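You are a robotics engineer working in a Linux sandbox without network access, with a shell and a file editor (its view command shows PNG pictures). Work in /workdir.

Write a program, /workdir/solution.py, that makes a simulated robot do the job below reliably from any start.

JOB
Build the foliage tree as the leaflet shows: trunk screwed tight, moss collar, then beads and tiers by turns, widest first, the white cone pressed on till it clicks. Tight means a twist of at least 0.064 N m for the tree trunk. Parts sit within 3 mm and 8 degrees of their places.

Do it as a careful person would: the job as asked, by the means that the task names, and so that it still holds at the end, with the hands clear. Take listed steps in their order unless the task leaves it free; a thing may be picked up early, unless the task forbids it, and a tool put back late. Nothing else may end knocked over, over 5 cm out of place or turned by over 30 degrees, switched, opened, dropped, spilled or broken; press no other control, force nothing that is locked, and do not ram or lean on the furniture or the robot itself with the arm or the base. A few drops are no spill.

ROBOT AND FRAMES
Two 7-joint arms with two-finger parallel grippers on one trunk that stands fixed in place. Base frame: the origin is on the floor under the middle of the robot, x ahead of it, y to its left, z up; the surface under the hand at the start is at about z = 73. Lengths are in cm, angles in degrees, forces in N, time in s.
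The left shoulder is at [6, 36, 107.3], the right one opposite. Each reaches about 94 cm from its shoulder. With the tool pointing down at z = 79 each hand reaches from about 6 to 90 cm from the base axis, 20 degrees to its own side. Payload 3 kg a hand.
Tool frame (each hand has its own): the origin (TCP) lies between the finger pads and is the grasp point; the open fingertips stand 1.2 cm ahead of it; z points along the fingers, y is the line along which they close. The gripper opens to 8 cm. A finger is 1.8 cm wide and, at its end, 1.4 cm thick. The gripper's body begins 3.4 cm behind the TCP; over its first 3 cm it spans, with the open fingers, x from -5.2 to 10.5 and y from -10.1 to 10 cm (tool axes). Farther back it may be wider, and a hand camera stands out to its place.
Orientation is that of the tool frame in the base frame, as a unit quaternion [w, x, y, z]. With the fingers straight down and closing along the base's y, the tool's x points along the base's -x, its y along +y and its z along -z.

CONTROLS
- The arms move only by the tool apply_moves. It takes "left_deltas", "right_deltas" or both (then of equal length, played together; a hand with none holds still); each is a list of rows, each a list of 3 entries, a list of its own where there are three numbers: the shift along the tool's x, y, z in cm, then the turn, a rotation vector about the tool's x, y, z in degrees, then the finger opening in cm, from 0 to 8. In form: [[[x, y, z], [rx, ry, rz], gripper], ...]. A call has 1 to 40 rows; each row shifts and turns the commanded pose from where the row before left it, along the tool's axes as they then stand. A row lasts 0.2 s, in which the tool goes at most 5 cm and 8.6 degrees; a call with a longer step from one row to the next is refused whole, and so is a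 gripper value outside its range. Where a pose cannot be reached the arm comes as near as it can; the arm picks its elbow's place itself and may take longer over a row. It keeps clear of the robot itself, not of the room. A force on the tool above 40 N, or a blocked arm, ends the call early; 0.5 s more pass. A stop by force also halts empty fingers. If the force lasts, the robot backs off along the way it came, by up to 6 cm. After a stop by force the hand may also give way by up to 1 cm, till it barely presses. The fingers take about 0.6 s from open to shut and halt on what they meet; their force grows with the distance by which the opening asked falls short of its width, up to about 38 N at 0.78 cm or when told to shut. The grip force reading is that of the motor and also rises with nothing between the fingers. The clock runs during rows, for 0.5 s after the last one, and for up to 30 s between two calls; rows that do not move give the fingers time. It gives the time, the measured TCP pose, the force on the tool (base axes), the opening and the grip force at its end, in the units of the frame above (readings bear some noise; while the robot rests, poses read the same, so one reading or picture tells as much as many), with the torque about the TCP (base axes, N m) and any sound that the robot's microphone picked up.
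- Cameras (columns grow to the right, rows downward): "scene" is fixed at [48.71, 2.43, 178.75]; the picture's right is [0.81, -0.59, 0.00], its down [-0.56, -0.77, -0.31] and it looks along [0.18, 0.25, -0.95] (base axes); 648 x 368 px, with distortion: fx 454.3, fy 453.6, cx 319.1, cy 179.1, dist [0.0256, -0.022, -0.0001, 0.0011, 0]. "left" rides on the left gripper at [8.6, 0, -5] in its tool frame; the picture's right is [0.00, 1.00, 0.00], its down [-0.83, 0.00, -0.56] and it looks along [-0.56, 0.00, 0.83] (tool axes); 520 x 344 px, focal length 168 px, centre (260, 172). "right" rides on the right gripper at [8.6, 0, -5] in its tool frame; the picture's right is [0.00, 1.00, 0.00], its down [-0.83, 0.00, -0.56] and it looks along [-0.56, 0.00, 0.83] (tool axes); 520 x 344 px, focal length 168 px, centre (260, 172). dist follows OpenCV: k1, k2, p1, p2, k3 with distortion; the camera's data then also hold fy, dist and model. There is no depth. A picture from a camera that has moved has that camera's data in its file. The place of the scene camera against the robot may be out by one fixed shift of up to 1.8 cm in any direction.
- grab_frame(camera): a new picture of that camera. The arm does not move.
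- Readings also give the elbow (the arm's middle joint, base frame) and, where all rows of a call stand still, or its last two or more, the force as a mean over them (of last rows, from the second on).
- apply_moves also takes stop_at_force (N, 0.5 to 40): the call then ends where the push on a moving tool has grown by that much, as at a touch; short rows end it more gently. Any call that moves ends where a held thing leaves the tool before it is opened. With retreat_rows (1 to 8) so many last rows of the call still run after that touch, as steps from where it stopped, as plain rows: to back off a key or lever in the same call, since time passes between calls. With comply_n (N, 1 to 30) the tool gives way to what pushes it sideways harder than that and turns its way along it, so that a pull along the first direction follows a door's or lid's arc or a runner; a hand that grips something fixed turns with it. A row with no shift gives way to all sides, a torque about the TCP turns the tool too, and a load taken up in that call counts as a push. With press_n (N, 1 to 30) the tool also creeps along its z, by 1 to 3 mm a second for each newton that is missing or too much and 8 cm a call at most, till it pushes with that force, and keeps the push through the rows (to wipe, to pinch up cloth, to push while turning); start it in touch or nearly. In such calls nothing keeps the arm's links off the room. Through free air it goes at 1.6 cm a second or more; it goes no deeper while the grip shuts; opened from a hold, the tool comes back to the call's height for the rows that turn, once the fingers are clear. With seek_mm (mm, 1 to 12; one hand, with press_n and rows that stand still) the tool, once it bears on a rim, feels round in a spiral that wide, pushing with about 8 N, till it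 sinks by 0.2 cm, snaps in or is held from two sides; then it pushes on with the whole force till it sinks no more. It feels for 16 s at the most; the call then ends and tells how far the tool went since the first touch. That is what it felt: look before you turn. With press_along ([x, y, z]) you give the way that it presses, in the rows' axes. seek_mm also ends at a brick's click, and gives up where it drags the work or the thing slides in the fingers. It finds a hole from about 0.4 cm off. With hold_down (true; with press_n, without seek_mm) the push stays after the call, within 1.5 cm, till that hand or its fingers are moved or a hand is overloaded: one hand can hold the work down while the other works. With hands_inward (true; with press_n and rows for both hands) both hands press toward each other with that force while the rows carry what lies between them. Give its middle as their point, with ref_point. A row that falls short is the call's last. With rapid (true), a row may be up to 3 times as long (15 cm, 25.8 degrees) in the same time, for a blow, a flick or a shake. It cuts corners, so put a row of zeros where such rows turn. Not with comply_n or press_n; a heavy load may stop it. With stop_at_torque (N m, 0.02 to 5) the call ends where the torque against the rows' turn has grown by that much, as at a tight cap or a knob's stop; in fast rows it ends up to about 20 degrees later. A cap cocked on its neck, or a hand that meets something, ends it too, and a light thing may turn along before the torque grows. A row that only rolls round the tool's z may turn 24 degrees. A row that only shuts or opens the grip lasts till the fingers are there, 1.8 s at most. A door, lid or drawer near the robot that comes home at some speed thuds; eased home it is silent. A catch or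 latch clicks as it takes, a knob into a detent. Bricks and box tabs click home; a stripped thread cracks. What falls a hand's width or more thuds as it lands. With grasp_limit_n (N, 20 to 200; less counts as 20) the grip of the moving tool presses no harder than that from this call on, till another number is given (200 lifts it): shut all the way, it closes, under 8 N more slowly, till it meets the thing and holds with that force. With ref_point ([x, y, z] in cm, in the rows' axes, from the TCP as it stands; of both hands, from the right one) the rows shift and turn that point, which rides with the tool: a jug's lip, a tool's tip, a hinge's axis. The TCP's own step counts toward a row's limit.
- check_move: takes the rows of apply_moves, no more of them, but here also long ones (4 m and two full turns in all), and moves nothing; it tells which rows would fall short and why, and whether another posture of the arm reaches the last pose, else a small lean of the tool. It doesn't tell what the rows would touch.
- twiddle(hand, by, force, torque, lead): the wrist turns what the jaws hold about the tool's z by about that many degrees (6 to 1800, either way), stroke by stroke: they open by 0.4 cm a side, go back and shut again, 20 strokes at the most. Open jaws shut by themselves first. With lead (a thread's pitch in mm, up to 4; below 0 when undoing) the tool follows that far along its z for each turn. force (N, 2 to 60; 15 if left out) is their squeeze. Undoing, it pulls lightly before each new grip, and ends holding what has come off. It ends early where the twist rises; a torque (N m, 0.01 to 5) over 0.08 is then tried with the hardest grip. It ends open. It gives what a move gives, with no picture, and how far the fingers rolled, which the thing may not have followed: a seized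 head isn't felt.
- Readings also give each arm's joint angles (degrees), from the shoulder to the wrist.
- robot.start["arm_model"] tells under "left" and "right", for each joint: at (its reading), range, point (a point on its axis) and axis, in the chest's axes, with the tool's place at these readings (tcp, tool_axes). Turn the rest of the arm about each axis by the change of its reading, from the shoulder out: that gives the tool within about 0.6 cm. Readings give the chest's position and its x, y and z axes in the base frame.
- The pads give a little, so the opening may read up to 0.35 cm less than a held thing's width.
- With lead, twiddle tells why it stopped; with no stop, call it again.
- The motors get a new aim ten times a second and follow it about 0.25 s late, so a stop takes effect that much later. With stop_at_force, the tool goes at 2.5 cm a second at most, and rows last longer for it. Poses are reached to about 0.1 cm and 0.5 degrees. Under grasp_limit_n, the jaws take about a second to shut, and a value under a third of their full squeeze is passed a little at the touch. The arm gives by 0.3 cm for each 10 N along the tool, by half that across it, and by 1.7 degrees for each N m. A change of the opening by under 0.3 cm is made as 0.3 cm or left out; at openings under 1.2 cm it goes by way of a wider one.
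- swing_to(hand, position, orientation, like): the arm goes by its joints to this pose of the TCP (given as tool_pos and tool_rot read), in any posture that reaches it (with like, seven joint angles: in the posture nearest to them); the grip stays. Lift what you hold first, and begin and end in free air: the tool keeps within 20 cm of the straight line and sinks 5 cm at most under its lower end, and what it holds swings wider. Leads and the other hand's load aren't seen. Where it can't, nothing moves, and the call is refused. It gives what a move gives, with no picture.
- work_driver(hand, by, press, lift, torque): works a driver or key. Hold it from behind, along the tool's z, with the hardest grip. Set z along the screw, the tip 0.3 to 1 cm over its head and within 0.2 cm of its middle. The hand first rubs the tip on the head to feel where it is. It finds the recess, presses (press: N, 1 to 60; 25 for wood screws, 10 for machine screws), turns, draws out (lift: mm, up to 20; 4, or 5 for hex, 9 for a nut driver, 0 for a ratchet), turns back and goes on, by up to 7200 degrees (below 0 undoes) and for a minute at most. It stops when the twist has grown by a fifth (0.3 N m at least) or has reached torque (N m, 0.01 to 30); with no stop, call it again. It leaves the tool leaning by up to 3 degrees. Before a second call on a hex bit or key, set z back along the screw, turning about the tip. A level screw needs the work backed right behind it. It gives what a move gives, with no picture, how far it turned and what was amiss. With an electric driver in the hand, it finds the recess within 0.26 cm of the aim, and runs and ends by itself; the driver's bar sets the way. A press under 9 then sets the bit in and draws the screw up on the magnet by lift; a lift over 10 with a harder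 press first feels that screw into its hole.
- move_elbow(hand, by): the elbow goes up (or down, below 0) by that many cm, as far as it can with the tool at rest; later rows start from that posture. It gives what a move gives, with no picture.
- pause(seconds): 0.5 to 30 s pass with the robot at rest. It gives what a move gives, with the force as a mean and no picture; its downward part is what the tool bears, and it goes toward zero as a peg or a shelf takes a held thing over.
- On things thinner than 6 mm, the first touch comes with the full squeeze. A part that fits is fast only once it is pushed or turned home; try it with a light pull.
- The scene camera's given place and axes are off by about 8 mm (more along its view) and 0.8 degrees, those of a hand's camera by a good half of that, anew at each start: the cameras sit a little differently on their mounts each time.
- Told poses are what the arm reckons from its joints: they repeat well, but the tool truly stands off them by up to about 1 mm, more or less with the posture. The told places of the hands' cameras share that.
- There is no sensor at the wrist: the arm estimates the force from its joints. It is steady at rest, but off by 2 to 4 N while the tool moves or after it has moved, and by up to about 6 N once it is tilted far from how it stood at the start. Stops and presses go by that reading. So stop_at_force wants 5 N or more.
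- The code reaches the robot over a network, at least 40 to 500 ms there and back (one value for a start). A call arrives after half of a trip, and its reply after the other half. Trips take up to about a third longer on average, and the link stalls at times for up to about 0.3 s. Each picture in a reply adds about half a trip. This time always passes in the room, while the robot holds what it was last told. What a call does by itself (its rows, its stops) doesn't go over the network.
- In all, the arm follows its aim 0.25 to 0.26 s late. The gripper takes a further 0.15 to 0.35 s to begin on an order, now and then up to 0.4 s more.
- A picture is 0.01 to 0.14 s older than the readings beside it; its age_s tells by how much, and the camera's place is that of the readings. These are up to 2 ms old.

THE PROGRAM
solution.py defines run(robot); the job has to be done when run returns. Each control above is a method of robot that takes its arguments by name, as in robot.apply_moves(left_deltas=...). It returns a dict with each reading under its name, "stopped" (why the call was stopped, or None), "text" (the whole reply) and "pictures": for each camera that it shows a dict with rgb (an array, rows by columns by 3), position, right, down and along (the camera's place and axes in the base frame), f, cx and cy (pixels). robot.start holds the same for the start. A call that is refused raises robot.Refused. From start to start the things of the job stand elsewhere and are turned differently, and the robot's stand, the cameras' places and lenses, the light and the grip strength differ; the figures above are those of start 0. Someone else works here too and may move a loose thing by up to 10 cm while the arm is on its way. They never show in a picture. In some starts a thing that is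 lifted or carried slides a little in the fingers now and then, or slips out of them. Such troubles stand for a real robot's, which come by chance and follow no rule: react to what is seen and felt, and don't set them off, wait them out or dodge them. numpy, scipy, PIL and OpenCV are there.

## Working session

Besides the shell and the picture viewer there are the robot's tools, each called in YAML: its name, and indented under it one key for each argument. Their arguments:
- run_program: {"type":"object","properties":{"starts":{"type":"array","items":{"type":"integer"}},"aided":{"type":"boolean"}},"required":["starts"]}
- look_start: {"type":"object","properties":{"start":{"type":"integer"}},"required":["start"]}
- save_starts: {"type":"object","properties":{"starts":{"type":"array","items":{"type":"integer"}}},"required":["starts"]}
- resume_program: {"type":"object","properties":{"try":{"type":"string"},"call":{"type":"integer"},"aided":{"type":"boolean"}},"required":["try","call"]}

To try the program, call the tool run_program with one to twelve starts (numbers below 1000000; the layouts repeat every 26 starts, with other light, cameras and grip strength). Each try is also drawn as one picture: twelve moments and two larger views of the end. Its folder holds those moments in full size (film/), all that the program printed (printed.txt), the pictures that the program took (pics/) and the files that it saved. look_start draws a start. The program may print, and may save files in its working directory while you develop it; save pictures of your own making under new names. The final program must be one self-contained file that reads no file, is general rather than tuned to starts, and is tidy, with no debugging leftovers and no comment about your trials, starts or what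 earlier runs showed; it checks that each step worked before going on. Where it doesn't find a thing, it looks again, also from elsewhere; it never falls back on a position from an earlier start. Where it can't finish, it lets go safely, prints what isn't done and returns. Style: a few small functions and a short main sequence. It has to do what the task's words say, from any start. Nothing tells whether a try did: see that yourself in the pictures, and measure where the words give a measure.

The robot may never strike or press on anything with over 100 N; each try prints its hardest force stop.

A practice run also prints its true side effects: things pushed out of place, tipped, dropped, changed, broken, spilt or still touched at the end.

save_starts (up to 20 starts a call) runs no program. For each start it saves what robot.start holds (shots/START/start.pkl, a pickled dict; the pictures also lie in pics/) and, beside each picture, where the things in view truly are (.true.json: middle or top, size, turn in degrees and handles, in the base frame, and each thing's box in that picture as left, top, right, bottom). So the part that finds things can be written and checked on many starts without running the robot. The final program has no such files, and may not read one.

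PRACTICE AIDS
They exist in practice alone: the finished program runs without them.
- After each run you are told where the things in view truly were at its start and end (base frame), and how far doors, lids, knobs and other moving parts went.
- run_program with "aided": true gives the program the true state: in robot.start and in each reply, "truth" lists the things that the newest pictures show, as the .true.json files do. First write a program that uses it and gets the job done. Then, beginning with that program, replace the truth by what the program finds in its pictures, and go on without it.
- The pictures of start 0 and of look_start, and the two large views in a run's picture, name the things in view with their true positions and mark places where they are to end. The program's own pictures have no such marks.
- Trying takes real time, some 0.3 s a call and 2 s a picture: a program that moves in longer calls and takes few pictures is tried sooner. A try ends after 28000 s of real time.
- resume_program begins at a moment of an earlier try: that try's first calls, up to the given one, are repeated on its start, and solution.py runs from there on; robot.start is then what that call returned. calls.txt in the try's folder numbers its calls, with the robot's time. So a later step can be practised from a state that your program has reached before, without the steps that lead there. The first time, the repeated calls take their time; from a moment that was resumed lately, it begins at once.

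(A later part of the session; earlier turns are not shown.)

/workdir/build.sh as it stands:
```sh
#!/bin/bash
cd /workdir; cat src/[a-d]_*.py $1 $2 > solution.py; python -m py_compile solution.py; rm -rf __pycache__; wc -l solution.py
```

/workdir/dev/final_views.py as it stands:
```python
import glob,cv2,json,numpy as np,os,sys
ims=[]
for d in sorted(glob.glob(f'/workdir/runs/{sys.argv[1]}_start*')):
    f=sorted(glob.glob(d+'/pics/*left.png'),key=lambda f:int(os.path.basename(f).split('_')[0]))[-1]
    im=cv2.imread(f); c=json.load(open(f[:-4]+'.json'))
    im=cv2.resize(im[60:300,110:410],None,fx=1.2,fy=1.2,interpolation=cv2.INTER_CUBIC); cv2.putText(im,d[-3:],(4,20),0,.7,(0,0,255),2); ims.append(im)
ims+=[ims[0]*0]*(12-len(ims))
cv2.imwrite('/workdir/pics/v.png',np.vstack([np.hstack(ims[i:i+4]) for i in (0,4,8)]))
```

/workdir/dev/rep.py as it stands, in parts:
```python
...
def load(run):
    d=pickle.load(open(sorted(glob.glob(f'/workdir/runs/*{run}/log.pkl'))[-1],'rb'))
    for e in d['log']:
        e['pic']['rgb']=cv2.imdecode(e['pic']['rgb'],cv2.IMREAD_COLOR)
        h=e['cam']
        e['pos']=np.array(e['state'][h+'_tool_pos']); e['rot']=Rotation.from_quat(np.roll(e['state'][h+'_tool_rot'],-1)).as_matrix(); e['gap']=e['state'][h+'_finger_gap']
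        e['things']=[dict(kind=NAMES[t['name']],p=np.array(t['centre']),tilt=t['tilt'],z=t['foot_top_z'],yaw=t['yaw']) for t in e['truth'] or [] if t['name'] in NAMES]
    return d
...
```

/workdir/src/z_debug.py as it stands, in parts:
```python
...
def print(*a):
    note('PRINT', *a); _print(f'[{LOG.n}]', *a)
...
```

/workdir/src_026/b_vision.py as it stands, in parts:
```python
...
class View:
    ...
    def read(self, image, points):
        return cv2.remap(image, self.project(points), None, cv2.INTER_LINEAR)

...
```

View /workdir/runs/031_start314/film.png

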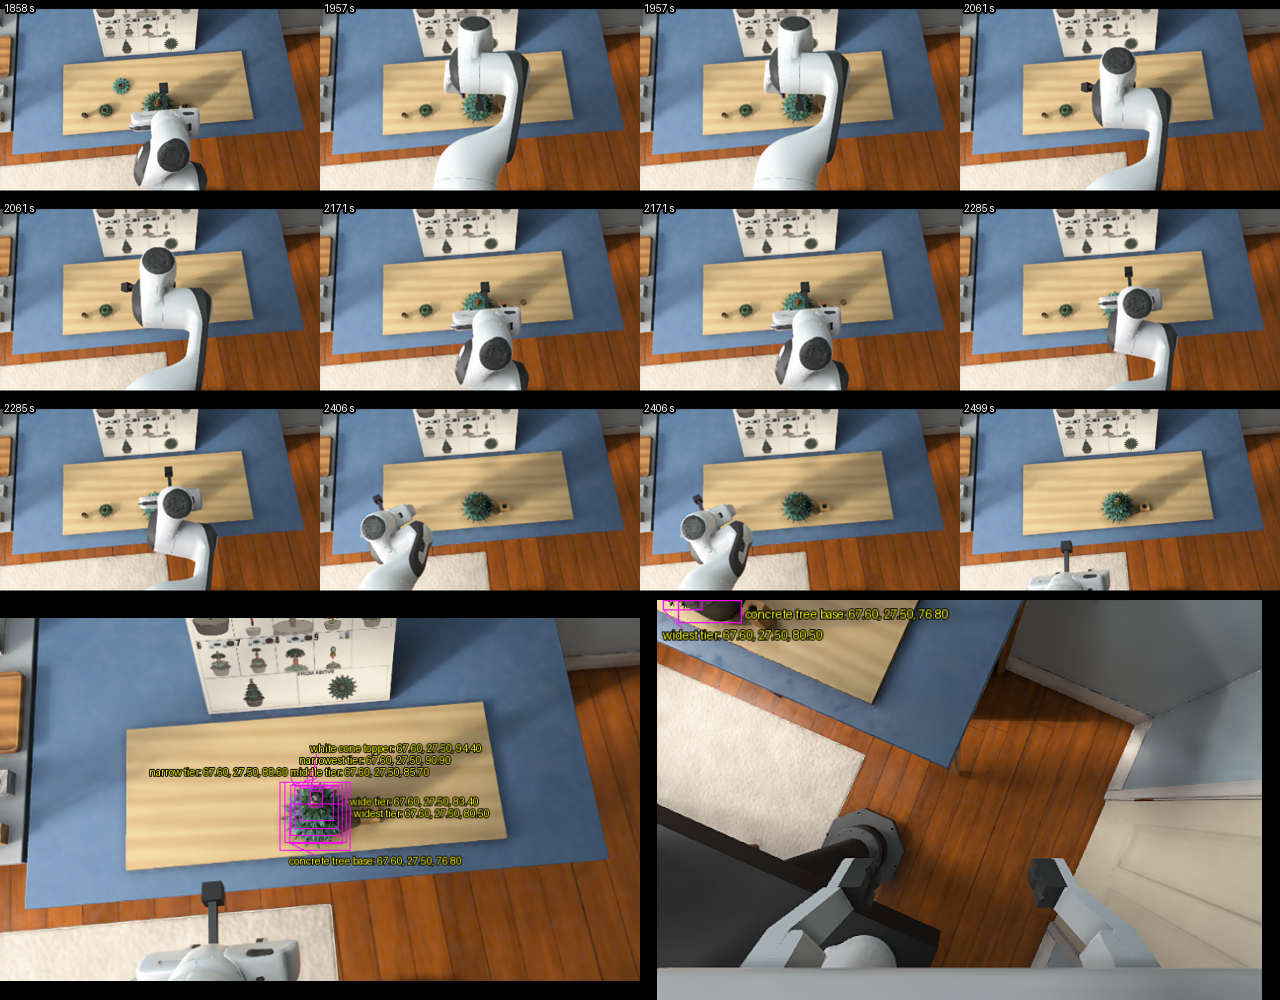

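```bash
cd /workdir; ls dev runs | head -150 | tr '\n' ' '; echo; cat dev/x1.py; tail -12 dev/res322.py | cut -c1-300; cat runs/02[789]_start322/printed.txt | cut -c1-250
```

```text
dev: aided.py c1.py c2.py c3.py c4.py c5.py c6.py c7.py c8.py collect.py dbg_res.py debug.py drops_gen.py e1.py e2.py e3.py e4.py e40.py e41.py e42.py e43.py e5.py e50.py e51.py e52.py e6.py e60.py e61.py e62.py ed.py final_views.py kin.py lib0.py logs.py m1.py m10.py m11.py m12.py m13.py m14.py m2.py m3.py m4.py m5.py m6.out m6.py m7.py m8.py m9.py mkdrops.py mkres.py mock.py mont.py motion.py mounts.pkl moves.py n.sh near.py off.py ov.py ov2.py plan0.py plan1.py plans.txt rep.py res314.py res322.py samples.py t1.py t2.py t20.py t21.py t22.py t23.py t24.py t25.py t26.py t27.py t28.py t29.py t3.py t30.py t31.py t32.py t33.py t34.py t35.py t36.py t37.py t38.py t39.py t4.py t44.py t45.py t46.py t47.py t48.py t49.py t5.py t50.py t51.py t52.py t53.py t54.py t55.py t56.py t57.py t58.py t59.py t6.py t60.py t61.py t62.py t63.py t7.py t8.py t9.py v1.py vis0.py vis1.py vis2.py x1.py  runs: 002_start1 004_start1 005_start1 006_start1 007_start4 008_start1 009_start1 010_start101 010_start102 010_start103 011_start101 011_start102 011_start103 011_start104 011_start105 011_start106 011_start107 011_start108 011_start109 011_start110 011_start111 011_start112 012_start101 013_start101 013_start104 
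def run(robot):
    np.set_printoptions(precision=2, suppress=True)
    job = Job(robot); arm = job.arm
    def truth():
        arm.rest()
        t = [t for t in robot.grab_frame(camera="left")["truth"] if t["name"] == "widest tier"]
        return t and t[0]
    def tell(tag):
        t = truth(); print(tag, arm.pos, "tip %.2f" % (arm.pos[2] - tip_drop(arm.rot) - 74.1), "gap", arm.gap, t and (t["centre"], t["yaw"], t["tilt"], t["foot_top_z"]))
        return t
    t = tell("start")
    for ang in (-90, -82, -74, -66, -58):
        c = np.array(t["centre"]); rots = attitude(np.array([ang, ang + 180.0, ang, ang + 180]), np.array([0, 0, 15, -15]))
        places = np.r_[c[:2], 74.1 + 1.4] + 6.6 * compass(ang)
        st = arm.swing(job.plan(places, rots, np.array([0, 0, 1, 1.0]), 3, job.tree(3)), job.high)
        if not st:
            print("no stance", ang); continue
        arm.opening = 2.6
        arm.settle(st.pos + 4 * UP, st.rot)
        print(ang, arm.feel(4.3, step=0.2, force=5))
        tell("down")
        arm.move(arm.pos + 0.15 * UP)
        arm.grip(0); tell("shut")
        arm.move(arm.pos + 3 * UP, step=0.5); tell("up")
        arm.move(arm.pos - 2.8 * UP, step=0.3, stop_at_force=6)
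        arm.grip(2.6); arm.move(arm.pos + 10 * UP, step=1); t = tell("end") or t
def _restore(job, robot, done=3):
    job.arm.state = job.idle.state = robot.start
    job.arm.mount, job.wood, job.middle, job.half, job.ahead, job.wall = map(np.array, [[8.531072394726733, -0.23217950011253682, -5.523463623151096, -0.47070814227269836, -0.4763159544343132, 1.5206932229293422], [-0.28776225447654724, -0.22092048823833466, 2.621908187866211], [76.66664123535156, 2
    job.base, job.holder, job.done, job.calibrated, job.home = np.array([67.6, 27.5]), [(67.7, 16.0, 3, 77.1)], done, True, job.arm.shoulder
_plain_init = Job.__init__
def _resumed_init(self, robot):
    class Early:
        start = _START
    _plain_init(self, Early)
    self.robot = self.arm.robot = self.idle.robot = robot
    _restore(self, robot)
Job.__init__ = _resumed_init
start [ 65.63  27.47 103.12] tip 27.53 gap 7.94 ([79.5, 36.6, 75.4], 23.0, 174, [73.2, 77.6])
no stance -90
no stance -82
-74 stopped in row 19 (left hand): the force on the tool changed by as much as was asked; the commanded pose now lies on the row's line, as far along as the tool got
down [81.27 30.24 76.14] tip 0.65 gap 2.57 ([79.6, 36.4, 75.6], 23.0, 163, [72.1, 79.1])
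shut [81.29 30.26 76.24] tip 0.75 gap 0.0 ([79.6, 36.5, 75.6], 18.0, 165, [72.5, 78.7])
up [81.28 30.29 79.28] tip 3.79 gap 0.0 ([79.5, 36.7, 75.4], 17.0, 174, [73.1, 77.6])
end [81.31 30.32 86.52] tip 11.03 gap 2.59 ([79.6, 36.7, 75.4], 16.0, 174, [73.1, 77.6])
-66 stopped in row 19 (left hand): the force on the tool changed by as much as was asked; the commanded pose now lies on the row's line, as far along as the tool got
down [82.31 30.69 76.23] tip 0.93 gap 2.59 ([79.7, 36.5, 75.6], 15.0, 163, [72.1, 79.1])
shut [82.3  30.69 76.33] tip 1.03 gap 0.0 ([79.8, 36.6, 75.5], 19.0, 164, [71.9, 79.2])
up [82.24 30.68 79.34] tip 4.04 gap 0.0 ([79.5, 36.7, 75.4], 18.0, 174, [73.1, 77.6])
end [82.24 30.7  86.57] tip 11.27 gap 2.59 ([79.6, 36.7, 75.4], 13.0, 174, [73.1, 77.6])
-58 stopped in row 19 (left hand): the force on the tool changed by as much as was asked; the commanded pose now lies on the row's line, as far along as the tool got
down [83.07 31.17 76.23] tip 0.93 gap 2.59 ([79.9, 36.5, 75.6], 12.0, 164, [71.8, 79.3])
shut [83.03 31.07 76.35] tip 1.05 gap 0.0 ([79.9, 36.6, 75.5], 10.0, 167, [72.1, 78.9])
up [83.04 31.07 79.29] tip 3.99 gap 0.0 ([79.7, 36.7, 75.4], 8.0, 173, [73.1, 77.7])
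end [82.97 31.12 86.58] tip 11.28 gap 2.59 ([79.8, 36.7, 75.4], 7.0, 173, [73.1, 77.7])
```

```bash
cd /workdir; ./build.sh; rm -rf src_032; cp -r src src_032; cp solution.py solution_032.py; awk 'length > 120' solution.py | wc -l; python -m pyflakes solution.py 2>&1 | head; grep -n "open(\|pickle\|truth" solution.py
```

```text
1052 solution.py
0
python3.13: No module named pyflakes
```

run_program:
  starts: [324,325,326,327,328,329,330,331,332,333,334,335]

```text
start 324: the program ran to its end; ended at 2110 s after 995 calls; force stops 0; side effects: none; picture: runs/032_start324/film.png
truly, at the start (base frame, cm): moss collar middle [67.2, 40.0, 74.6], turned -90.0 degrees; spacer bead middle [79.7, 33.3, 74.7], turned -90.0 degrees; widest tier middle [82.7, 58.0, 75.2], turned -90.0 degrees; spacer bead middle [79.6, 27.5, 74.7], turned -90.0 degrees; wide tier middle [83.7, -3.5, 74.9], turned -90.0 degrees; spacer bead middle [79.7, 21.7, 74.7], turned -90.0 degrees; middle tier middle [81.7, 11.3, 75.2], turned -90.0 degrees; spacer bead middle [70.2, 9.0, 74.7], turned -90.0 degrees; narrow tier middle [79.7, 42.7, 74.9], turned -90.0 degrees; spacer bead middle [72.3, 3.0, 74.7], turned -90.0 degrees; narrowest tier middle [69.2, 50.0, 75.2], turned -90.0 degrees; tree trunk middle [67.7, 16.0, 81.7], turned -90.0 degrees; white cone topper middle [85.4, 30.5, 76.2], turned -90.0 degrees; concrete tree base middle [67.7, 27.5, 76.8], turned -90.0 degrees
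truly, at the end (base frame, cm): widest tier middle [67.7, 27.5, 80.5], turned -114.0 degrees; wide tier middle [67.7, 27.4, 83.4], turned -18.0 degrees; middle tier middle [67.7, 27.5, 85.7], turned -77.0 degrees; narrow tier middle [67.7, 27.5, 88.6], turned 160.0 degrees; narrowest tier middle [67.7, 27.5, 90.9], turned -6.0 degrees; white cone topper middle [67.7, 27.4, 94.4], turned -104.0 degrees; concrete tree base middle [67.7, 27.4, 76.8], turned -92.0 degrees
Setback: the bead is not in sight
Setback: the bead is out of the hand's reach
Setback: the bead has gone from its place
Setback: the bead is not in sight
The tree is built.

start 325: the program ran to its end; ended at 1714 s after 821 calls; force stops 0; side effects: none; picture: runs/032_start325/film.png
truly, at the start (base frame, cm): moss collar middle [67.2, 40.0, 74.6], turned -90.0 degrees; spacer bead middle [79.7, 33.3, 74.7], turned -90.0 degrees; widest tier middle [82.7, 58.0, 75.2], turned -90.0 degrees; spacer bead middle [79.6, 27.5, 74.7], turned -90.0 degrees; wide tier middle [83.7, -3.5, 74.9], turned -90.0 degrees; spacer bead middle [79.7, 21.7, 74.7], turned -90.0 degrees; middle tier middle [81.7, 11.3, 75.2], turned -90.0 degrees; spacer bead middle [70.2, 9.0, 74.7], turned -90.0 degrees; narrow tier middle [79.7, 42.7, 74.9], turned -90.0 degrees; spacer bead middle [72.3, 3.0, 74.7], turned -90.0 degrees; narrowest tier middle [69.2, 50.0, 75.2], turned -90.0 degrees; tree trunk middle [67.7, 16.0, 81.7], turned -90.0 degrees; white cone topper middle [85.4, 30.5, 76.2], turned -90.0 degrees; concrete tree base middle [67.7, 27.5, 76.8], turned -90.0 degrees
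truly, at the end (base frame, cm): moss collar middle [67.8, 27.4, 78.6], turned 160.0 degrees; widest tier middle [67.7, 27.5, 80.5], turned -114.0 degrees; wide tier middle [67.7, 27.5, 83.4], turned -18.0 degrees; middle tier middle [67.7, 27.5, 85.7], turned -78.0 degrees; narrow tier middle [67.7, 27.5, 88.6], turned 158.0 degrees; narrowest tier middle [67.7, 27.4, 90.9], turned -126.0 degrees; white cone topper middle [67.7, 27.4, 94.4], turned -112.0 degrees; concrete tree base middle [67.7, 27.4, 76.8], turned -92.0 degrees
The tree is built.

start 326: the program ran to its end; ended at 1936 s after 866 calls; force stops 0; side effects: none; picture: runs/032_start326/film.png
truly, at the start (base frame, cm): moss collar middle [67.2, 40.0, 74.6], turned -90.0 degrees; spacer bead middle [79.7, 33.3, 74.7], turned -90.0 degrees; widest tier middle [82.7, 58.0, 75.2], turned -90.0 degrees; spacer bead middle [79.6, 27.5, 74.7], turned -90.0 degrees; wide tier middle [83.7, -3.5, 74.9], turned -90.0 degrees; spacer bead middle [79.7, 21.7, 74.7], turned -90.0 degrees; middle tier middle [81.7, 11.3, 75.2], turned -90.0 degrees; spacer bead middle [70.2, 9.0, 74.7], turned -90.0 degrees; narrow tier middle [79.7, 42.7, 74.9], turned -90.0 degrees; spacer bead middle [72.3, 3.0, 74.7], turned -90.0 degrees; narrowest tier middle [69.2, 50.0, 75.2], turned -90.0 degrees; tree trunk middle [67.7, 16.0, 81.7], turned -90.0 degrees; white cone topper middle [85.4, 30.5, 76.2], turned -90.0 degrees; concrete tree base middle [67.7, 27.5, 76.8], turned -90.0 degrees
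truly, at the end (base frame, cm): moss collar middle [67.7, 27.5, 78.6], turned 160.0 degrees; widest tier middle [67.7, 27.5, 80.5], turned -5.0 degrees; wide tier middle [67.7, 27.5, 83.4], turned -19.0 degrees; middle tier middle [67.6, 27.5, 85.7], turned -77.0 degrees; narrow tier middle [67.7, 27.5, 88.6], turned 160.0 degrees; narrowest tier middle [67.6, 27.5, 90.9], turned -5.0 degrees; white cone topper middle [67.7, 27.5, 94.4], turned -103.0 degrees; concrete tree base middle [67.7, 27.5, 76.8], turned -91.0 degrees
Setback: the fingers missed the widest tier
The tree is built.

start 327: the program ran to its end; ended at 1744 s after 862 calls; force stops 0; side effects: none; picture: runs/032_start327/film.png
truly, at the start (base frame, cm): moss collar middle [67.2, 40.0, 74.6], turned -90.0 degrees; spacer bead middle [79.7, 33.3, 74.7], turned -90.0 degrees; widest tier middle [82.7, 58.0, 75.2], turned -90.0 degrees; spacer bead middle [79.6, 27.5, 74.7], turned -90.0 degrees; wide tier middle [83.7, -3.5, 74.9], turned -90.0 degrees; spacer bead middle [79.7, 21.7, 74.7], turned -90.0 degrees; middle tier middle [81.7, 11.3, 75.2], turned -90.0 degrees; spacer bead middle [70.2, 9.0, 74.7], turned -90.0 degrees; narrow tier middle [79.7, 42.7, 74.9], turned -90.0 degrees; spacer bead middle [72.3, 3.0, 74.7], turned -90.0 degrees; narrowest tier middle [69.2, 50.0, 75.2], turned -90.0 degrees; tree trunk middle [67.7, 16.0, 81.7], turned -90.0 degrees; white cone topper middle [85.4, 30.5, 76.2], turned -90.0 degrees; concrete tree base middle [67.7, 27.5, 76.8], turned -90.0 degrees; tree board middle [76.2, 27.5, 75.0], turned -90.0 degrees
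truly, at the end (base frame, cm): moss collar middle [67.6, 27.6, 78.6], turned 161.0 degrees; widest tier middle [67.6, 27.5, 80.5], turned -105.0 degrees; wide tier middle [67.6, 27.5, 83.4], turned -18.0 degrees; middle tier middle [67.6, 27.5, 85.7], turned -65.0 degrees; narrow tier middle [67.6, 27.4, 88.6], turned 160.0 degrees; narrowest tier middle [67.6, 27.5, 90.9], turned -5.0 degrees; white cone topper middle [67.6, 27.5, 94.4], turned -113.0 degrees; concrete tree base middle [67.6, 27.5, 76.8], turned -97.0 degrees
Setback: stopped in row 5 (left hand): the held thing left the tool; the commanded pose is now the measured one
The tree is built.

start 328: the program ran to its end; ended at 1747 s after 818 calls; force stops 0; side effects: none; picture: runs/032_start328/film.png
truly, at the start (base frame, cm): moss collar middle [67.2, 40.0, 74.6], turned -90.0 degrees; spacer bead middle [79.7, 33.3, 74.7], turned -90.0 degrees; widest tier middle [82.7, 58.0, 75.2], turned -90.0 degrees; spacer bead middle [79.6, 27.5, 74.7], turned -90.0 degrees; wide tier middle [83.7, -3.5, 74.9], turned -90.0 degrees; spacer bead middle [79.7, 21.7, 74.7], turned -90.0 degrees; middle tier middle [81.7, 11.3, 75.2], turned -90.0 degrees; spacer bead middle [70.2, 9.0, 74.7], turned -90.0 degrees; narrow tier middle [79.7, 42.7, 74.9], turned -90.0 degrees; spacer bead middle [72.3, 3.0, 74.7], turned -90.0 degrees; narrowest tier middle [69.2, 50.0, 75.2], turned -90.0 degrees; tree trunk middle [67.7, 16.0, 81.7], turned -90.0 degrees; white cone topper middle [85.4, 30.5, 76.2], turned -90.0 degrees; concrete tree base middle [67.7, 27.5, 76.8], turned -90.0 degrees
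truly, at the end (base frame, cm): moss collar middle [67.6, 27.4, 78.6], turned 160.0 degrees; widest tier middle [67.5, 27.4, 80.5], turned -114.0 degrees; wide tier middle [67.4, 27.4, 83.4], turned -18.0 degrees; middle tier middle [67.5, 27.4, 85.7], turned -78.0 degrees; narrow tier middle [67.4, 27.4, 88.6], turned 159.0 degrees; narrowest tier middle [67.5, 27.4, 90.9], turned -126.0 degrees; white cone topper middle [67.5, 27.4, 94.4], turned -113.0 degrees; concrete tree base middle [67.5, 27.4, 76.8], turned -89.0 degrees
The tree is built.

start 329: the program ran to its end; ended at 2118 s after 894 calls; force stops 0; side effects: none; picture: runs/032_start329/film.png
truly, at the start (base frame, cm): moss collar middle [67.2, 40.0, 74.6], turned -90.0 degrees; spacer bead middle [79.7, 33.3, 74.7], turned -90.0 degrees; widest tier middle [82.7, 58.0, 75.2], turned -90.0 degrees; spacer bead middle [79.6, 27.5, 74.7], turned -90.0 degrees; wide tier middle [83.7, -3.5, 74.9], turned -90.0 degrees; spacer bead middle [79.7, 21.7, 74.7], turned -90.0 degrees; middle tier middle [81.7, 11.3, 75.2], turned -90.0 degrees; spacer bead middle [70.2, 9.0, 74.7], turned -90.0 degrees; narrow tier middle [79.7, 42.7, 74.9], turned -90.0 degrees; spacer bead middle [72.3, 3.0, 74.7], turned -90.0 degrees; narrowest tier middle [69.2, 50.0, 75.2], turned -90.0 degrees; tree trunk middle [67.7, 16.0, 81.7], turned -90.0 degrees; white cone topper middle [85.4, 30.5, 76.2], turned -90.0 degrees; concrete tree base middle [67.7, 27.5, 76.8], turned -90.0 degrees; tree board middle [76.2, 27.5, 75.0], turned -90.0 degrees
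truly, at the end (base frame, cm): moss collar middle [67.7, 27.4, 78.6], turned 160.0 degrees; widest tier middle [67.6, 27.4, 80.5], turned -113.0 degrees; wide tier middle [67.6, 27.4, 83.4], turned -18.0 degrees; middle tier middle [67.6, 27.5, 85.7], turned -71.0 degrees; narrow tier middle [67.7, 27.4, 88.6], turned 158.0 degrees; narrowest tier middle [67.6, 27.4, 90.9], turned -126.0 degrees; white cone topper middle [67.6, 27.4, 94.4], turned 76.0 degrees; concrete tree base middle [67.6, 27.4, 76.8], turned -91.0 degrees
Setback: the widest tier has gone from its place
Setback: stopped in row 6 (left hand): the held thing left the tool; the commanded pose is now the measured one
The tree is built.

start 330: the program ran to its end; ended at 1776 s after 816 calls; force stops 0; side effects: none; picture: runs/032_start330/film.png
truly, at the start (base frame, cm): moss collar middle [67.2, 40.0, 74.6], turned -90.0 degrees; spacer bead middle [79.7, 33.3, 74.7], turned -90.0 degrees; widest tier middle [82.7, 58.0, 75.2], turned -90.0 degrees; spacer bead middle [79.6, 27.5, 74.7], turned -90.0 degrees; wide tier middle [83.7, -3.5, 74.9], turned -90.0 degrees; spacer bead middle [79.7, 21.7, 74.7], turned -90.0 degrees; middle tier middle [81.7, 11.3, 75.2], turned -90.0 degrees; spacer bead middle [70.2, 9.0, 74.7], turned -90.0 degrees; narrow tier middle [79.7, 42.7, 74.9], turned -90.0 degrees; spacer bead middle [72.3, 3.0, 74.7], turned -90.0 degrees; narrowest tier middle [69.2, 50.0, 75.2], turned -90.0 degrees; tree trunk middle [67.7, 16.0, 81.7], turned -90.0 degrees; white cone topper middle [85.4, 30.5, 76.2], turned -90.0 degrees; concrete tree base middle [67.7, 27.5, 76.8], turned -90.0 degrees; tree board middle [76.2, 27.5, 75.0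], turned -90.0 degrees
truly, at the end (base frame, cm): moss collar middle [67.4, 27.7, 78.6], turned 159.0 degrees; widest tier middle [67.4, 27.6, 80.5], turned -114.0 degrees; wide tier middle [67.4, 27.6, 83.4], turned -19.0 degrees; middle tier middle [67.3, 27.7, 85.7], turned -77.0 degrees; narrow tier middle [67.3, 27.6, 88.6], turned 159.0 degrees; narrowest tier middle [67.3, 27.7, 90.9], turned -5.0 degrees; white cone topper middle [67.4, 27.6, 94.4], turned -103.0 degrees; concrete tree base middle [67.4, 27.6, 76.8], turned 137.0 degrees
The tree is built.

start 331: the program ran to its end; ended at 1671 s after 829 calls; force stops 0; side effects: none; picture: runs/032_start331/film.png
truly, at the start (base frame, cm): moss collar middle [67.2, 40.0, 74.6], turned -90.0 degrees; spacer bead middle [79.7, 33.3, 74.7], turned -90.0 degrees; widest tier middle [82.7, 58.0, 75.2], turned -90.0 degrees; spacer bead middle [79.6, 27.5, 74.7], turned -90.0 degrees; wide tier middle [83.7, -3.5, 74.9], turned -90.0 degrees; spacer bead middle [79.7, 21.7, 74.7], turned -90.0 degrees; middle tier middle [81.7, 11.3, 75.2], turned -90.0 degrees; spacer bead middle [70.2, 9.0, 74.7], turned -90.0 degrees; narrow tier middle [79.7, 42.7, 74.9], turned -90.0 degrees; spacer bead middle [72.3, 3.0, 74.7], turned -90.0 degrees; narrowest tier middle [69.2, 50.0, 75.2], turned -90.0 degrees; tree trunk middle [67.7, 16.0, 81.7], turned -90.0 degrees; white cone topper middle [85.4, 30.5, 76.2], turned -90.0 degrees; concrete tree base middle [67.7, 27.5, 76.8], turned -90.0 degrees
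truly, at the end (base frame, cm): moss collar middle [67.7, 27.5, 78.6], turned 159.0 degrees; widest tier middle [67.7, 27.5, 80.5], turned -118.0 degrees; wide tier middle [67.6, 27.5, 83.4], turned -20.0 degrees; middle tier middle [67.7, 27.5, 85.7], turned -74.0 degrees; narrow tier middle [67.6, 27.5, 88.6], turned 158.0 degrees; narrowest tier middle [67.7, 27.5, 90.9], turned -6.0 degrees; white cone topper middle [67.7, 27.5, 94.4], turned -105.0 degrees; concrete tree base middle [67.7, 27.5, 76.8], turned -91.0 degrees
The tree is built.

start 332: the program ran to its end; ended at 1636 s after 817 calls; force stops 0; side effects: none; picture: runs/032_start332/film.png
truly, at the start (base frame, cm): moss collar middle [67.2, 40.0, 74.6], turned -90.0 degrees; spacer bead middle [79.7, 33.3, 74.7], turned -90.0 degrees; widest tier middle [82.7, 58.0, 75.2], turned -90.0 degrees; spacer bead middle [79.6, 27.5, 74.7], turned -90.0 degrees; wide tier middle [83.7, -3.5, 74.9], turned -90.0 degrees; spacer bead middle [79.7, 21.7, 74.7], turned -90.0 degrees; middle tier middle [81.7, 11.3, 75.2], turned -90.0 degrees; spacer bead middle [70.2, 9.0, 74.7], turned -90.0 degrees; narrow tier middle [79.7, 42.7, 74.9], turned -90.0 degrees; spacer bead middle [72.3, 3.0, 74.7], turned -90.0 degrees; narrowest tier middle [69.2, 50.0, 75.2], turned -90.0 degrees; tree trunk middle [67.7, 16.0, 81.7], turned -90.0 degrees; white cone topper middle [85.4, 30.5, 76.2], turned -90.0 degrees; concrete tree base middle [67.7, 27.5, 76.8], turned -90.0 degrees
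truly, at the end (base frame, cm): moss collar middle [67.8, 27.5, 78.6], turned -153.0 degrees; widest tier middle [67.8, 27.4, 80.5], turned -115.0 degrees; wide tier middle [67.7, 27.4, 83.4], turned -19.0 degrees; middle tier middle [67.8, 27.5, 85.7], turned -78.0 degrees; narrow tier middle [67.8, 27.4, 88.6], turned 159.0 degrees; narrowest tier middle [67.8, 27.5, 90.9], turned -5.0 degrees; white cone topper middle [67.8, 27.4, 94.4], turned -103.0 degrees; concrete tree base middle [67.8, 27.4, 76.8], turned -93.0 degrees
The tree is built.

start 333: the program ran to its end; ended at 2240 s after 989 calls; force stops 0; side effects: none; picture: runs/032_start333/film.png
truly, at the start (base frame, cm): moss collar middle [67.2, 40.0, 74.6], turned -90.0 degrees; spacer bead middle [79.7, 33.3, 74.7], turned -90.0 degrees; widest tier middle [82.7, 58.0, 75.2], turned -90.0 degrees; spacer bead middle [79.6, 27.5, 74.7], turned -90.0 degrees; wide tier middle [83.7, -3.5, 74.9], turned -90.0 degrees; spacer bead middle [79.7, 21.7, 74.7], turned -90.0 degrees; middle tier middle [81.7, 11.3, 75.2], turned -90.0 degrees; spacer bead middle [70.2, 9.0, 74.7], turned -90.0 degrees; narrow tier middle [79.7, 42.7, 74.9], turned -90.0 degrees; spacer bead middle [72.3, 3.0, 74.7], turned -90.0 degrees; narrowest tier middle [69.2, 50.0, 75.2], turned -90.0 degrees; tree trunk middle [67.7, 16.0, 81.7], turned -90.0 degrees; white cone topper middle [85.4, 30.5, 76.2], turned -90.0 degrees; concrete tree base middle [67.7, 27.5, 76.8], turned -90.0 degrees
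truly, at the end (base frame, cm): moss collar middle [67.6, 27.5, 78.6], turned 159.0 degrees; widest tier middle [67.5, 27.5, 80.5], turned -113.0 degrees; wide tier middle [67.6, 27.6, 83.4], turned -19.0 degrees; middle tier middle [67.6, 27.5, 85.7], turned -77.0 degrees; narrow tier middle [67.5, 27.5, 88.6], turned 156.0 degrees; narrowest tier middle [67.5, 27.6, 90.9], turned -125.0 degrees; white cone topper middle [67.6, 27.5, 94.4], turned -131.0 degrees; concrete tree base middle [67.6, 27.5, 76.8], turned -100.0 degrees
Setback: stopped in row 2 (left hand): the held thing left the tool; the commanded pose is now the measured one
Setback: stopped in row 8 (left hand): the held thing left the tool; the commanded pose is now the measured one
Setback: the bead has gone from its place
Setback: stopped in row 6 (left hand): the held thing left the tool; the commanded pose is now the measured one
The tree is built.

start 334: the program ran to its end; ended at 1783 s after 831 calls; force stops 0; side effects: none; picture: runs/032_start334/film.png
truly, at the start (base frame, cm): moss collar middle [67.2, 40.0, 74.6], turned -90.0 degrees; spacer bead middle [79.7, 33.3, 74.7], turned -90.0 degrees; widest tier middle [82.7, 58.0, 75.2], turned -90.0 degrees; spacer bead middle [79.6, 27.5, 74.7], turned -90.0 degrees; wide tier middle [83.7, -3.5, 74.9], turned -90.0 degrees; spacer bead middle [79.7, 21.7, 74.7], turned -90.0 degrees; middle tier middle [81.7, 11.3, 75.2], turned -90.0 degrees; spacer bead middle [70.2, 9.0, 74.7], turned -90.0 degrees; narrow tier middle [79.7, 42.7, 74.9], turned -90.0 degrees; spacer bead middle [72.3, 3.0, 74.7], turned -90.0 degrees; narrowest tier middle [69.2, 50.0, 75.2], turned -90.0 degrees; tree trunk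 middle [67.7, 16.0, 81.7], turned -90.0 degrees; white cone topper middle [85.4, 30.5, 76.2], turned -90.0 degrees; concrete tree base middle [67.7, 27.5, 76.8], turned -90.0 degrees
truly, at the end (base frame, cm): moss collar middle [67.7, 27.5, 78.6], turned 163.0 degrees; widest tier middle [67.6, 27.5, 80.5], turned -122.0 degrees; wide tier middle [67.6, 27.5, 83.4], turned -18.0 degrees; middle tier middle [67.7, 27.5, 85.7], turned -78.0 degrees; narrow tier middle [67.6, 27.5, 88.6], turned 148.0 degrees; narrowest tier middle [67.6, 27.5, 90.9], turned -6.0 degrees; white cone topper middle [67.6, 27.5, 94.4], turned -113.0 degrees; concrete tree base middle [67.6, 27.5, 76.8], turned -93.0 degrees
The tree is built.

start 335: the program ran to its end; ended at 1782 s after 866 calls; force stops 0; side effects: none; picture: runs/032_start335/film.png
truly, at the start (base frame, cm): moss collar middle [67.2, 40.0, 74.6], turned -90.0 degrees; spacer bead middle [79.7, 33.3, 74.7], turned -90.0 degrees; widest tier middle [82.7, 58.0, 75.2], turned -90.0 degrees; spacer bead middle [79.6, 27.5, 74.7], turned -90.0 degrees; wide tier middle [83.7, -3.5, 74.9], turned -90.0 degrees; spacer bead middle [79.7, 21.7, 74.7], turned -90.0 degrees; middle tier middle [81.7, 11.3, 75.2], turned -90.0 degrees; spacer bead middle [70.2, 9.0, 74.7], turned -90.0 degrees; narrow tier middle [79.7, 42.7, 74.9], turned -90.0 degrees; spacer bead middle [72.3, 3.0, 74.7], turned -90.0 degrees; narrowest tier middle [69.2, 50.0, 75.2], turned -90.0 degrees; tree trunk middle [67.7, 16.0, 81.7], turned -90.0 degrees; white cone topper middle [85.4, 30.5, 76.2], turned -90.0 degrees; concrete tree base middle [67.7, 27.5, 76.8], turned -90.0 degrees
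truly, at the end (base frame, cm): moss collar middle [67.5, 27.5, 78.6], turned 159.0 degrees; widest tier middle [67.4, 27.4, 80.5], turned -114.0 degrees; wide tier middle [67.5, 27.5, 83.4], turned -18.0 degrees; middle tier middle [67.5, 27.4, 85.7], turned -68.0 degrees; narrow tier middle [67.5, 27.5, 88.6], turned 160.0 degrees; narrowest tier middle [67.5, 27.4, 90.9], turned -5.0 degrees; white cone topper middle [67.5, 27.4, 94.4], turned -114.0 degrees; concrete tree base middle [67.5, 27.4, 76.8], turned -91.0 degrees
Setback: stopped in row 8 (left hand): the held thing left the tool; the commanded pose is now the measured one
The tree is built.
```

```bash
cd /workdir; ls runs/032_start330; grep -n -i twiddle runs/032_start3*/calls.txt | cut -c1-330; python dev/final_views.py 032
```

```text
calls.txt
film
film.png
pics
printed.txt
solution.py
runs/032_start324/calls.txt:211:211 541.2 s twiddle
runs/032_start324/calls.txt:212:212 566.1 s twiddle
runs/032_start325/calls.txt:211:211 520.2 s twiddle
runs/032_start325/calls.txt:212:212 544.3 s twiddle
runs/032_start326/calls.txt:211:211 553.3 s twiddle
runs/032_start326/calls.txt:212:212 577.0 s twiddle
runs/032_start327/calls.txt:240:240 563.8 s twiddle
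runs/032_start327/calls.txt:241:241 586.9 s twiddle
runs/032_start328/calls.txt:214:214 526.7 s twiddle
runs/032_start328/calls.txt:215:215 550.3 s twiddle
runs/032_start329/calls.txt:208:208 570.8 s twiddle
runs/032_start329/calls.txt:209:209 594.6 s twiddle
runs/032_start330/calls.txt:210:210 520.0 s twiddle
runs/032_start330/calls.txt:211:211 570.1 s twiddle
runs/032_start331/calls.txt:218:218 512.3 s twiddle
runs/032_start331/calls.txt:219:219 536.2 s twiddle
runs/032_start332/calls.txt:212:212 512.0 s twiddle
runs/032_start333/calls.txt:243:243 631.1 s twiddle
runs/032_start333/calls.txt:244:244 655.5 s twiddle
runs/032_start334/calls.txt:212:212 523.7 s twiddle
runs/032_start334/calls.txt:213:213 546.8 s twiddle
runs/032_start335/calls.txt:210:210 508.0 s twiddle
runs/032_start335/calls.txt:211:211 531.5 s twiddle
```

View /workdir/pics/v.png

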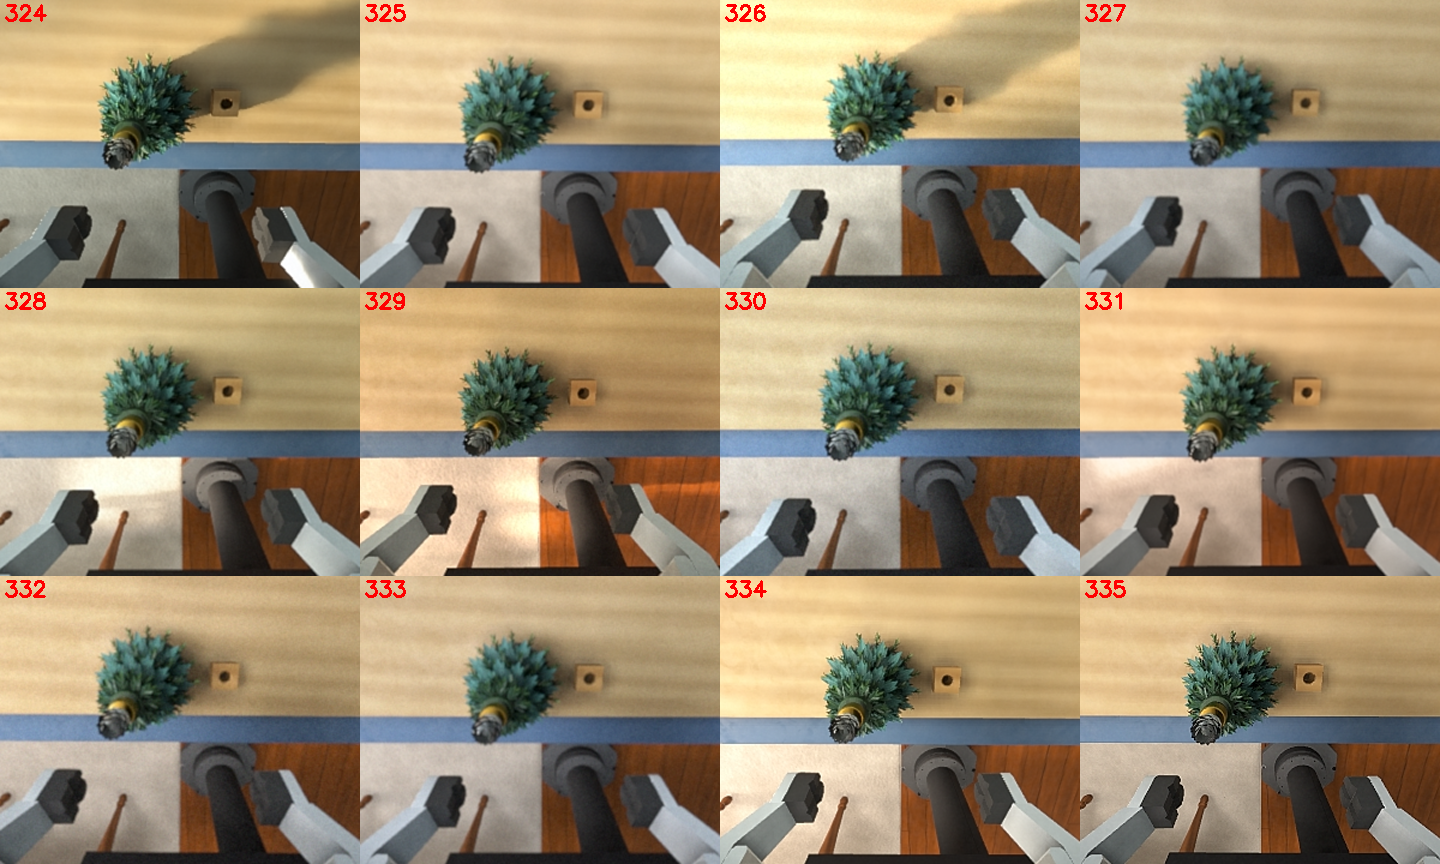

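```bash
cd /workdir; grep -h " twidd " runs/*/notes.txt | sed 's/.*q \[[^]]*\]//' | cut -c1-260 | sed 's/[0-9]\+ degrees/N degrees/' | sort | uniq -c | sort -rn | head -20; python - <<'E'
import glob,re,pickle,numpy as np
for d in sorted(glob.glob('runs/0*_start*')):
    try: L=open(d+'/calls.txt').read().split('\n')
    except: continue
    tw=[i for i,l in enumerate(L) if 'twiddle' in l]
    if not tw: continue
    t=lambda i: float(L[i].split()[1])
    try:
        dur=[round(t(i)-t(i-1)) for i in tw]
    except Exception as e: continue
    yaw=None
    try:
        log=pickle.load(open(d+'/log.pkl','rb'))['log']
        ys=[x['yaw'] for e in log if e.get('truth') and e['done']>=1 for x in e['truth'] if x['name']=='concrete tree base']
        yaw=ys[:1]
    except Exception as e: pass
    print(d[5:],dur,yaw,end='; ')
E
```

```text
     48  fingers rolled: 920.0 | strokes: 6
     17  fingers rolled: 137.0 | strokes: 3 | stopped: the twist at the wrist rose to the torque asked for
     13  fingers rolled: 162.0 | strokes: 3 | stopped: the twist at the wrist rose to the torque asked for
     10  fingers rolled: 136.0 | strokes: 3 | stopped: the twist at the wrist rose to the torque asked for
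      2  fingers rolled: 960.0 | strokes: 6
      2  fingers rolled: 163.0 | strokes: 3 | stopped: the twist at the wrist rose to the torque asked for
      2  fingers rolled: 110.0 | strokes: 3 | stopped: the twist at the wrist rose to the torque asked for
      2  fingers rolled: 1052.0 | strokes: 8 | stopped: the twist at the wrist rose to the torque asked for
      1  fingers rolled: 930.0 | strokes: 6
      1  fingers rolled: 540.0 | strokes: 4 | stopped: the grip shut on nothing
      1  fingers rolled: 221.0 | strokes: 5 | stopped: the twist at the wrist rose to the torque asked for
      1  fingers rolled: 195.0 | strokes: 5 | stopped: the twist at the wrist rose to the torque asked for
      1  fingers rolled: 173.0 | strokes: 3 | stopped: the twist at the wrist rose to the torque asked for
      1  fingers rolled: 164.0 | strokes: 3 | stopped: the twist at the wrist rose to the torque asked for
      1  fingers rolled: 136.0 | strokes: 4 | stopped: the twist at the wrist rose to the torque asked for
      1  fingers rolled: 1059.0 | strokes: 8 | stopped: the twist at the wrist rose to the torque asked for
      1  fingers rolled: 1053.0 | strokes: 8 | stopped: the twist at the wrist rose to the torque asked for
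005_start1 [69] None; 006_start1 [69] None; 008_start1 [69, 8, 14, 20, 15, 23, 14, 21] None; 009_start1 [69, 12, 12, 12] None; 010_start101 [60, 24] None; 010_start102 [59, 24] None; 010_start103 [59, 24] None; 014_start101 [62, 24] [-93.0]; 014_start104 [62, 24] [-94.0]; 015_start101 [62, 24] [-91.0]; 015_start104 [62, 60, 51] []; 015_start105 [63, 24] [-92.0]; 015_start106 [61, 23] [-90.0]; 017_start116 [62, 24] [-96.0]; 018_start0 [61, 24] [-95.0]; 018_start1 [61, 23] [-90.0]; 018_start113 [61, 24] [-96.0]; 018_start114 [63, 25] [-97.0]; 018_start115 [63, 24] [-92.0]; 018_start117 [61, 24] [-91.0]; 018_start118 [80] [-90.0]; 018_start119 [62, 24] [-91.0]; 018_start3 [61, 31] [-101.0]; 018_start4 [62, 24] [-93.0]; 018_start5 [61, 23] [-92.0]; 022_start10 [60, 34] [-146.0]; 022_start115 [63, 24] [-95.0]; 022_start117 [60, 24] [-93.0]; 022_start2 [61, 24] [-93.0]; 022_start206 [63, 25] [-89.0]; 022_start219 [61, 24] [-92.0]; 022_start226 [61, 24] [-98.0]; 022_start230 [62, 24] [-94.0]; 022_start239 [63, 24] [-91.0]; 022_start3 [61, 23] [-91.0]; 022_start5 [60, 23] [-110.0]; 022_start9 [64, 24] [-90.0]; 023_start240 [61, 35] [-152.0]; 023_start241 [61, 24] [-94.0]; 023_start242 [78] [-91.0]; 023_start243 [61, 24] [-91.0]; 023_start244 [62, 23] [-92.0]; 023_start245 [62, 23] [-92.0]; 023_start246 [63, 24] [-94.0]; 023_start247 [61, 24] [-95.0]; 023_start248 [62, 24] [-94.0]; 023_start249 [63, 24] [-90.0]; 023_start250 [78] [-92.0]; 023_start251 [64, 25] [-93.0]; 024_start252 [62, 24] [-94.0]; 024_start253 [62, 24] [-92.0]; 024_start254 [61, 24] [-92.0]; 024_start255 [61, 24] [-91.0]; 024_start256 [61, 24] [-93.0]; 024_start257 [61, 23] [-97.0]; 024_start258 [62, 24] [-92.0]; 024_start259 [77] [-95.0]; 024_start260 [62, 24] [-93.0]; 024_start261 [61, 26] [-95.0]; 024_start262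 [61, 23] [-93.0]; 024_start263 [61, 24] [-92.0]; 025_start300 [63, 24] None; 025_start301 [78] None; 025_start302 [78] None; 025_start303 [61, 24] None; 025_start304 [61, 24] None; 025_start305 [62, 24] None; 025_start306 [61, 24] None; 025_start307 [61, 24] None; 025_start308 [63, 24] None; 025_start309 [63, 25] None; 025_start310 [61, 24] None; 025_start311 [63, 25] None; 026_start312 [77] None; 026_start313 [61, 24] None; 026_start314 [62, 24] None; 026_start315 [63, 24] None; 026_start316 [62, 24] None; 026_start317 [78] None; 026_start318 [61, 24] None; 026_start319 [78] None; 026_start320 [61, 31] None; 026_start321 [62, 24] None; 026_start322 [62, 24] None; 026_start323 [62, 31] None; 028_start322 [62, 24] None; 029_start314 [62, 24] [-91.0]; 030_start314 [62, 24] [-91.0]; 031_start314 [62, 24] [-91.0]; 032_start324 [64, 25] None; 032_start325 [61, 24] None; 032_start326 [62, 24] None; 032_start327 [62, 23] None; 032_start328 [61, 24] None; 032_start329 [62, 24] None; 032_start330 [64, 50] None; 032_start331 [61, 24] None; 032_start332 [77] None; 032_start333 [61, 24] None; 032_start334 [61, 23] None; 032_start335 [61, 24] None; 
```

```bash
cd /workdir; grep -l -i "twiddle\|twist" runs/00*/printed.txt runs/01[0-2]*/printed.txt | head; grep -h -i "twist\|rolled" runs/00*/printed.txt | cut -c1-420 | head -30
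```

```text
runs/005_start1/printed.txt
runs/008_start1/printed.txt
runs/009_start1/printed.txt
runs/010_start101/printed.txt
runs/010_start102/printed.txt
runs/010_start103/printed.txt
    ['fingers rolled: 1056.0', 'strokes: 8', 'stopped: the twist at the wrist rose to the torque asked for']
t=95.3 left p=[67.65 27.48 90.7 ]  F=[-0.5, 0.0, -1.7] M=[0.18, 0.08, 0.07] gap=2.56 gf=0.1 q=[-12.1, 25.8, 21.3, 110.6, -13.3, 45.8, -97.8] stop=the twist at the wrist rose to the torque asked for
    ['fingers rolled: 1010.0', 'strokes: 8']
    ['fingers rolled: 90.0', 'strokes: 2']
    ['fingers rolled: 90.0', 'strokes: 2']
    ['fingers rolled: 90.0', 'strokes: 2']
    ['fingers rolled: 90.0', 'strokes: 2']
    ['fingers rolled: 90.0', 'strokes: 2']
    ['fingers rolled: 90.0', 'strokes: 2']
    ['fingers rolled: 90.0', 'strokes: 2']
    ['fingers rolled: 1.0', 'strokes: 2', 'stopped: the twist at the wrist rose to the torque asked for']
t=129.6 left p=[67.63 27.47 90.69]  F=[-0.2, -0.4, -0.4] M=[0.18, 0.06, 0.0] gap=2.54 gf=0.0 q=[-10.2, 25.5, 19.4, 110.8, -12.3, 45.5, -87.5] stop=the twist at the wrist rose to the torque asked for
    ['fingers rolled: 2.0', 'strokes: 2', 'stopped: the twist at the wrist rose to the torque asked for']
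t=141.8 left p=[67.62 27.47 90.68]  F=[-0.1, 1.0, 0.1] M=[-0.02, -0.02, 0.06] gap=2.54 gf=0.2 q=[-10.6, 25.6, 19.8, 110.8, -12.6, 45.6, -89.7] stop=the twist at the wrist rose to the torque asked for
    ['fingers rolled: 2.0', 'strokes: 2', 'stopped: the twist at the wrist rose to the torque asked for']
t=154.1 left p=[67.57 27.36 90.68]  F=[-0.4, 0.0, -0.7] M=[0.19, 0.01, -0.02] gap=2.54 gf=0.1 q=[-11.8, 25.7, 21.2, 110.9, -13.4, 45.5, -97.4] stop=the twist at the wrist rose to the torque asked for
```

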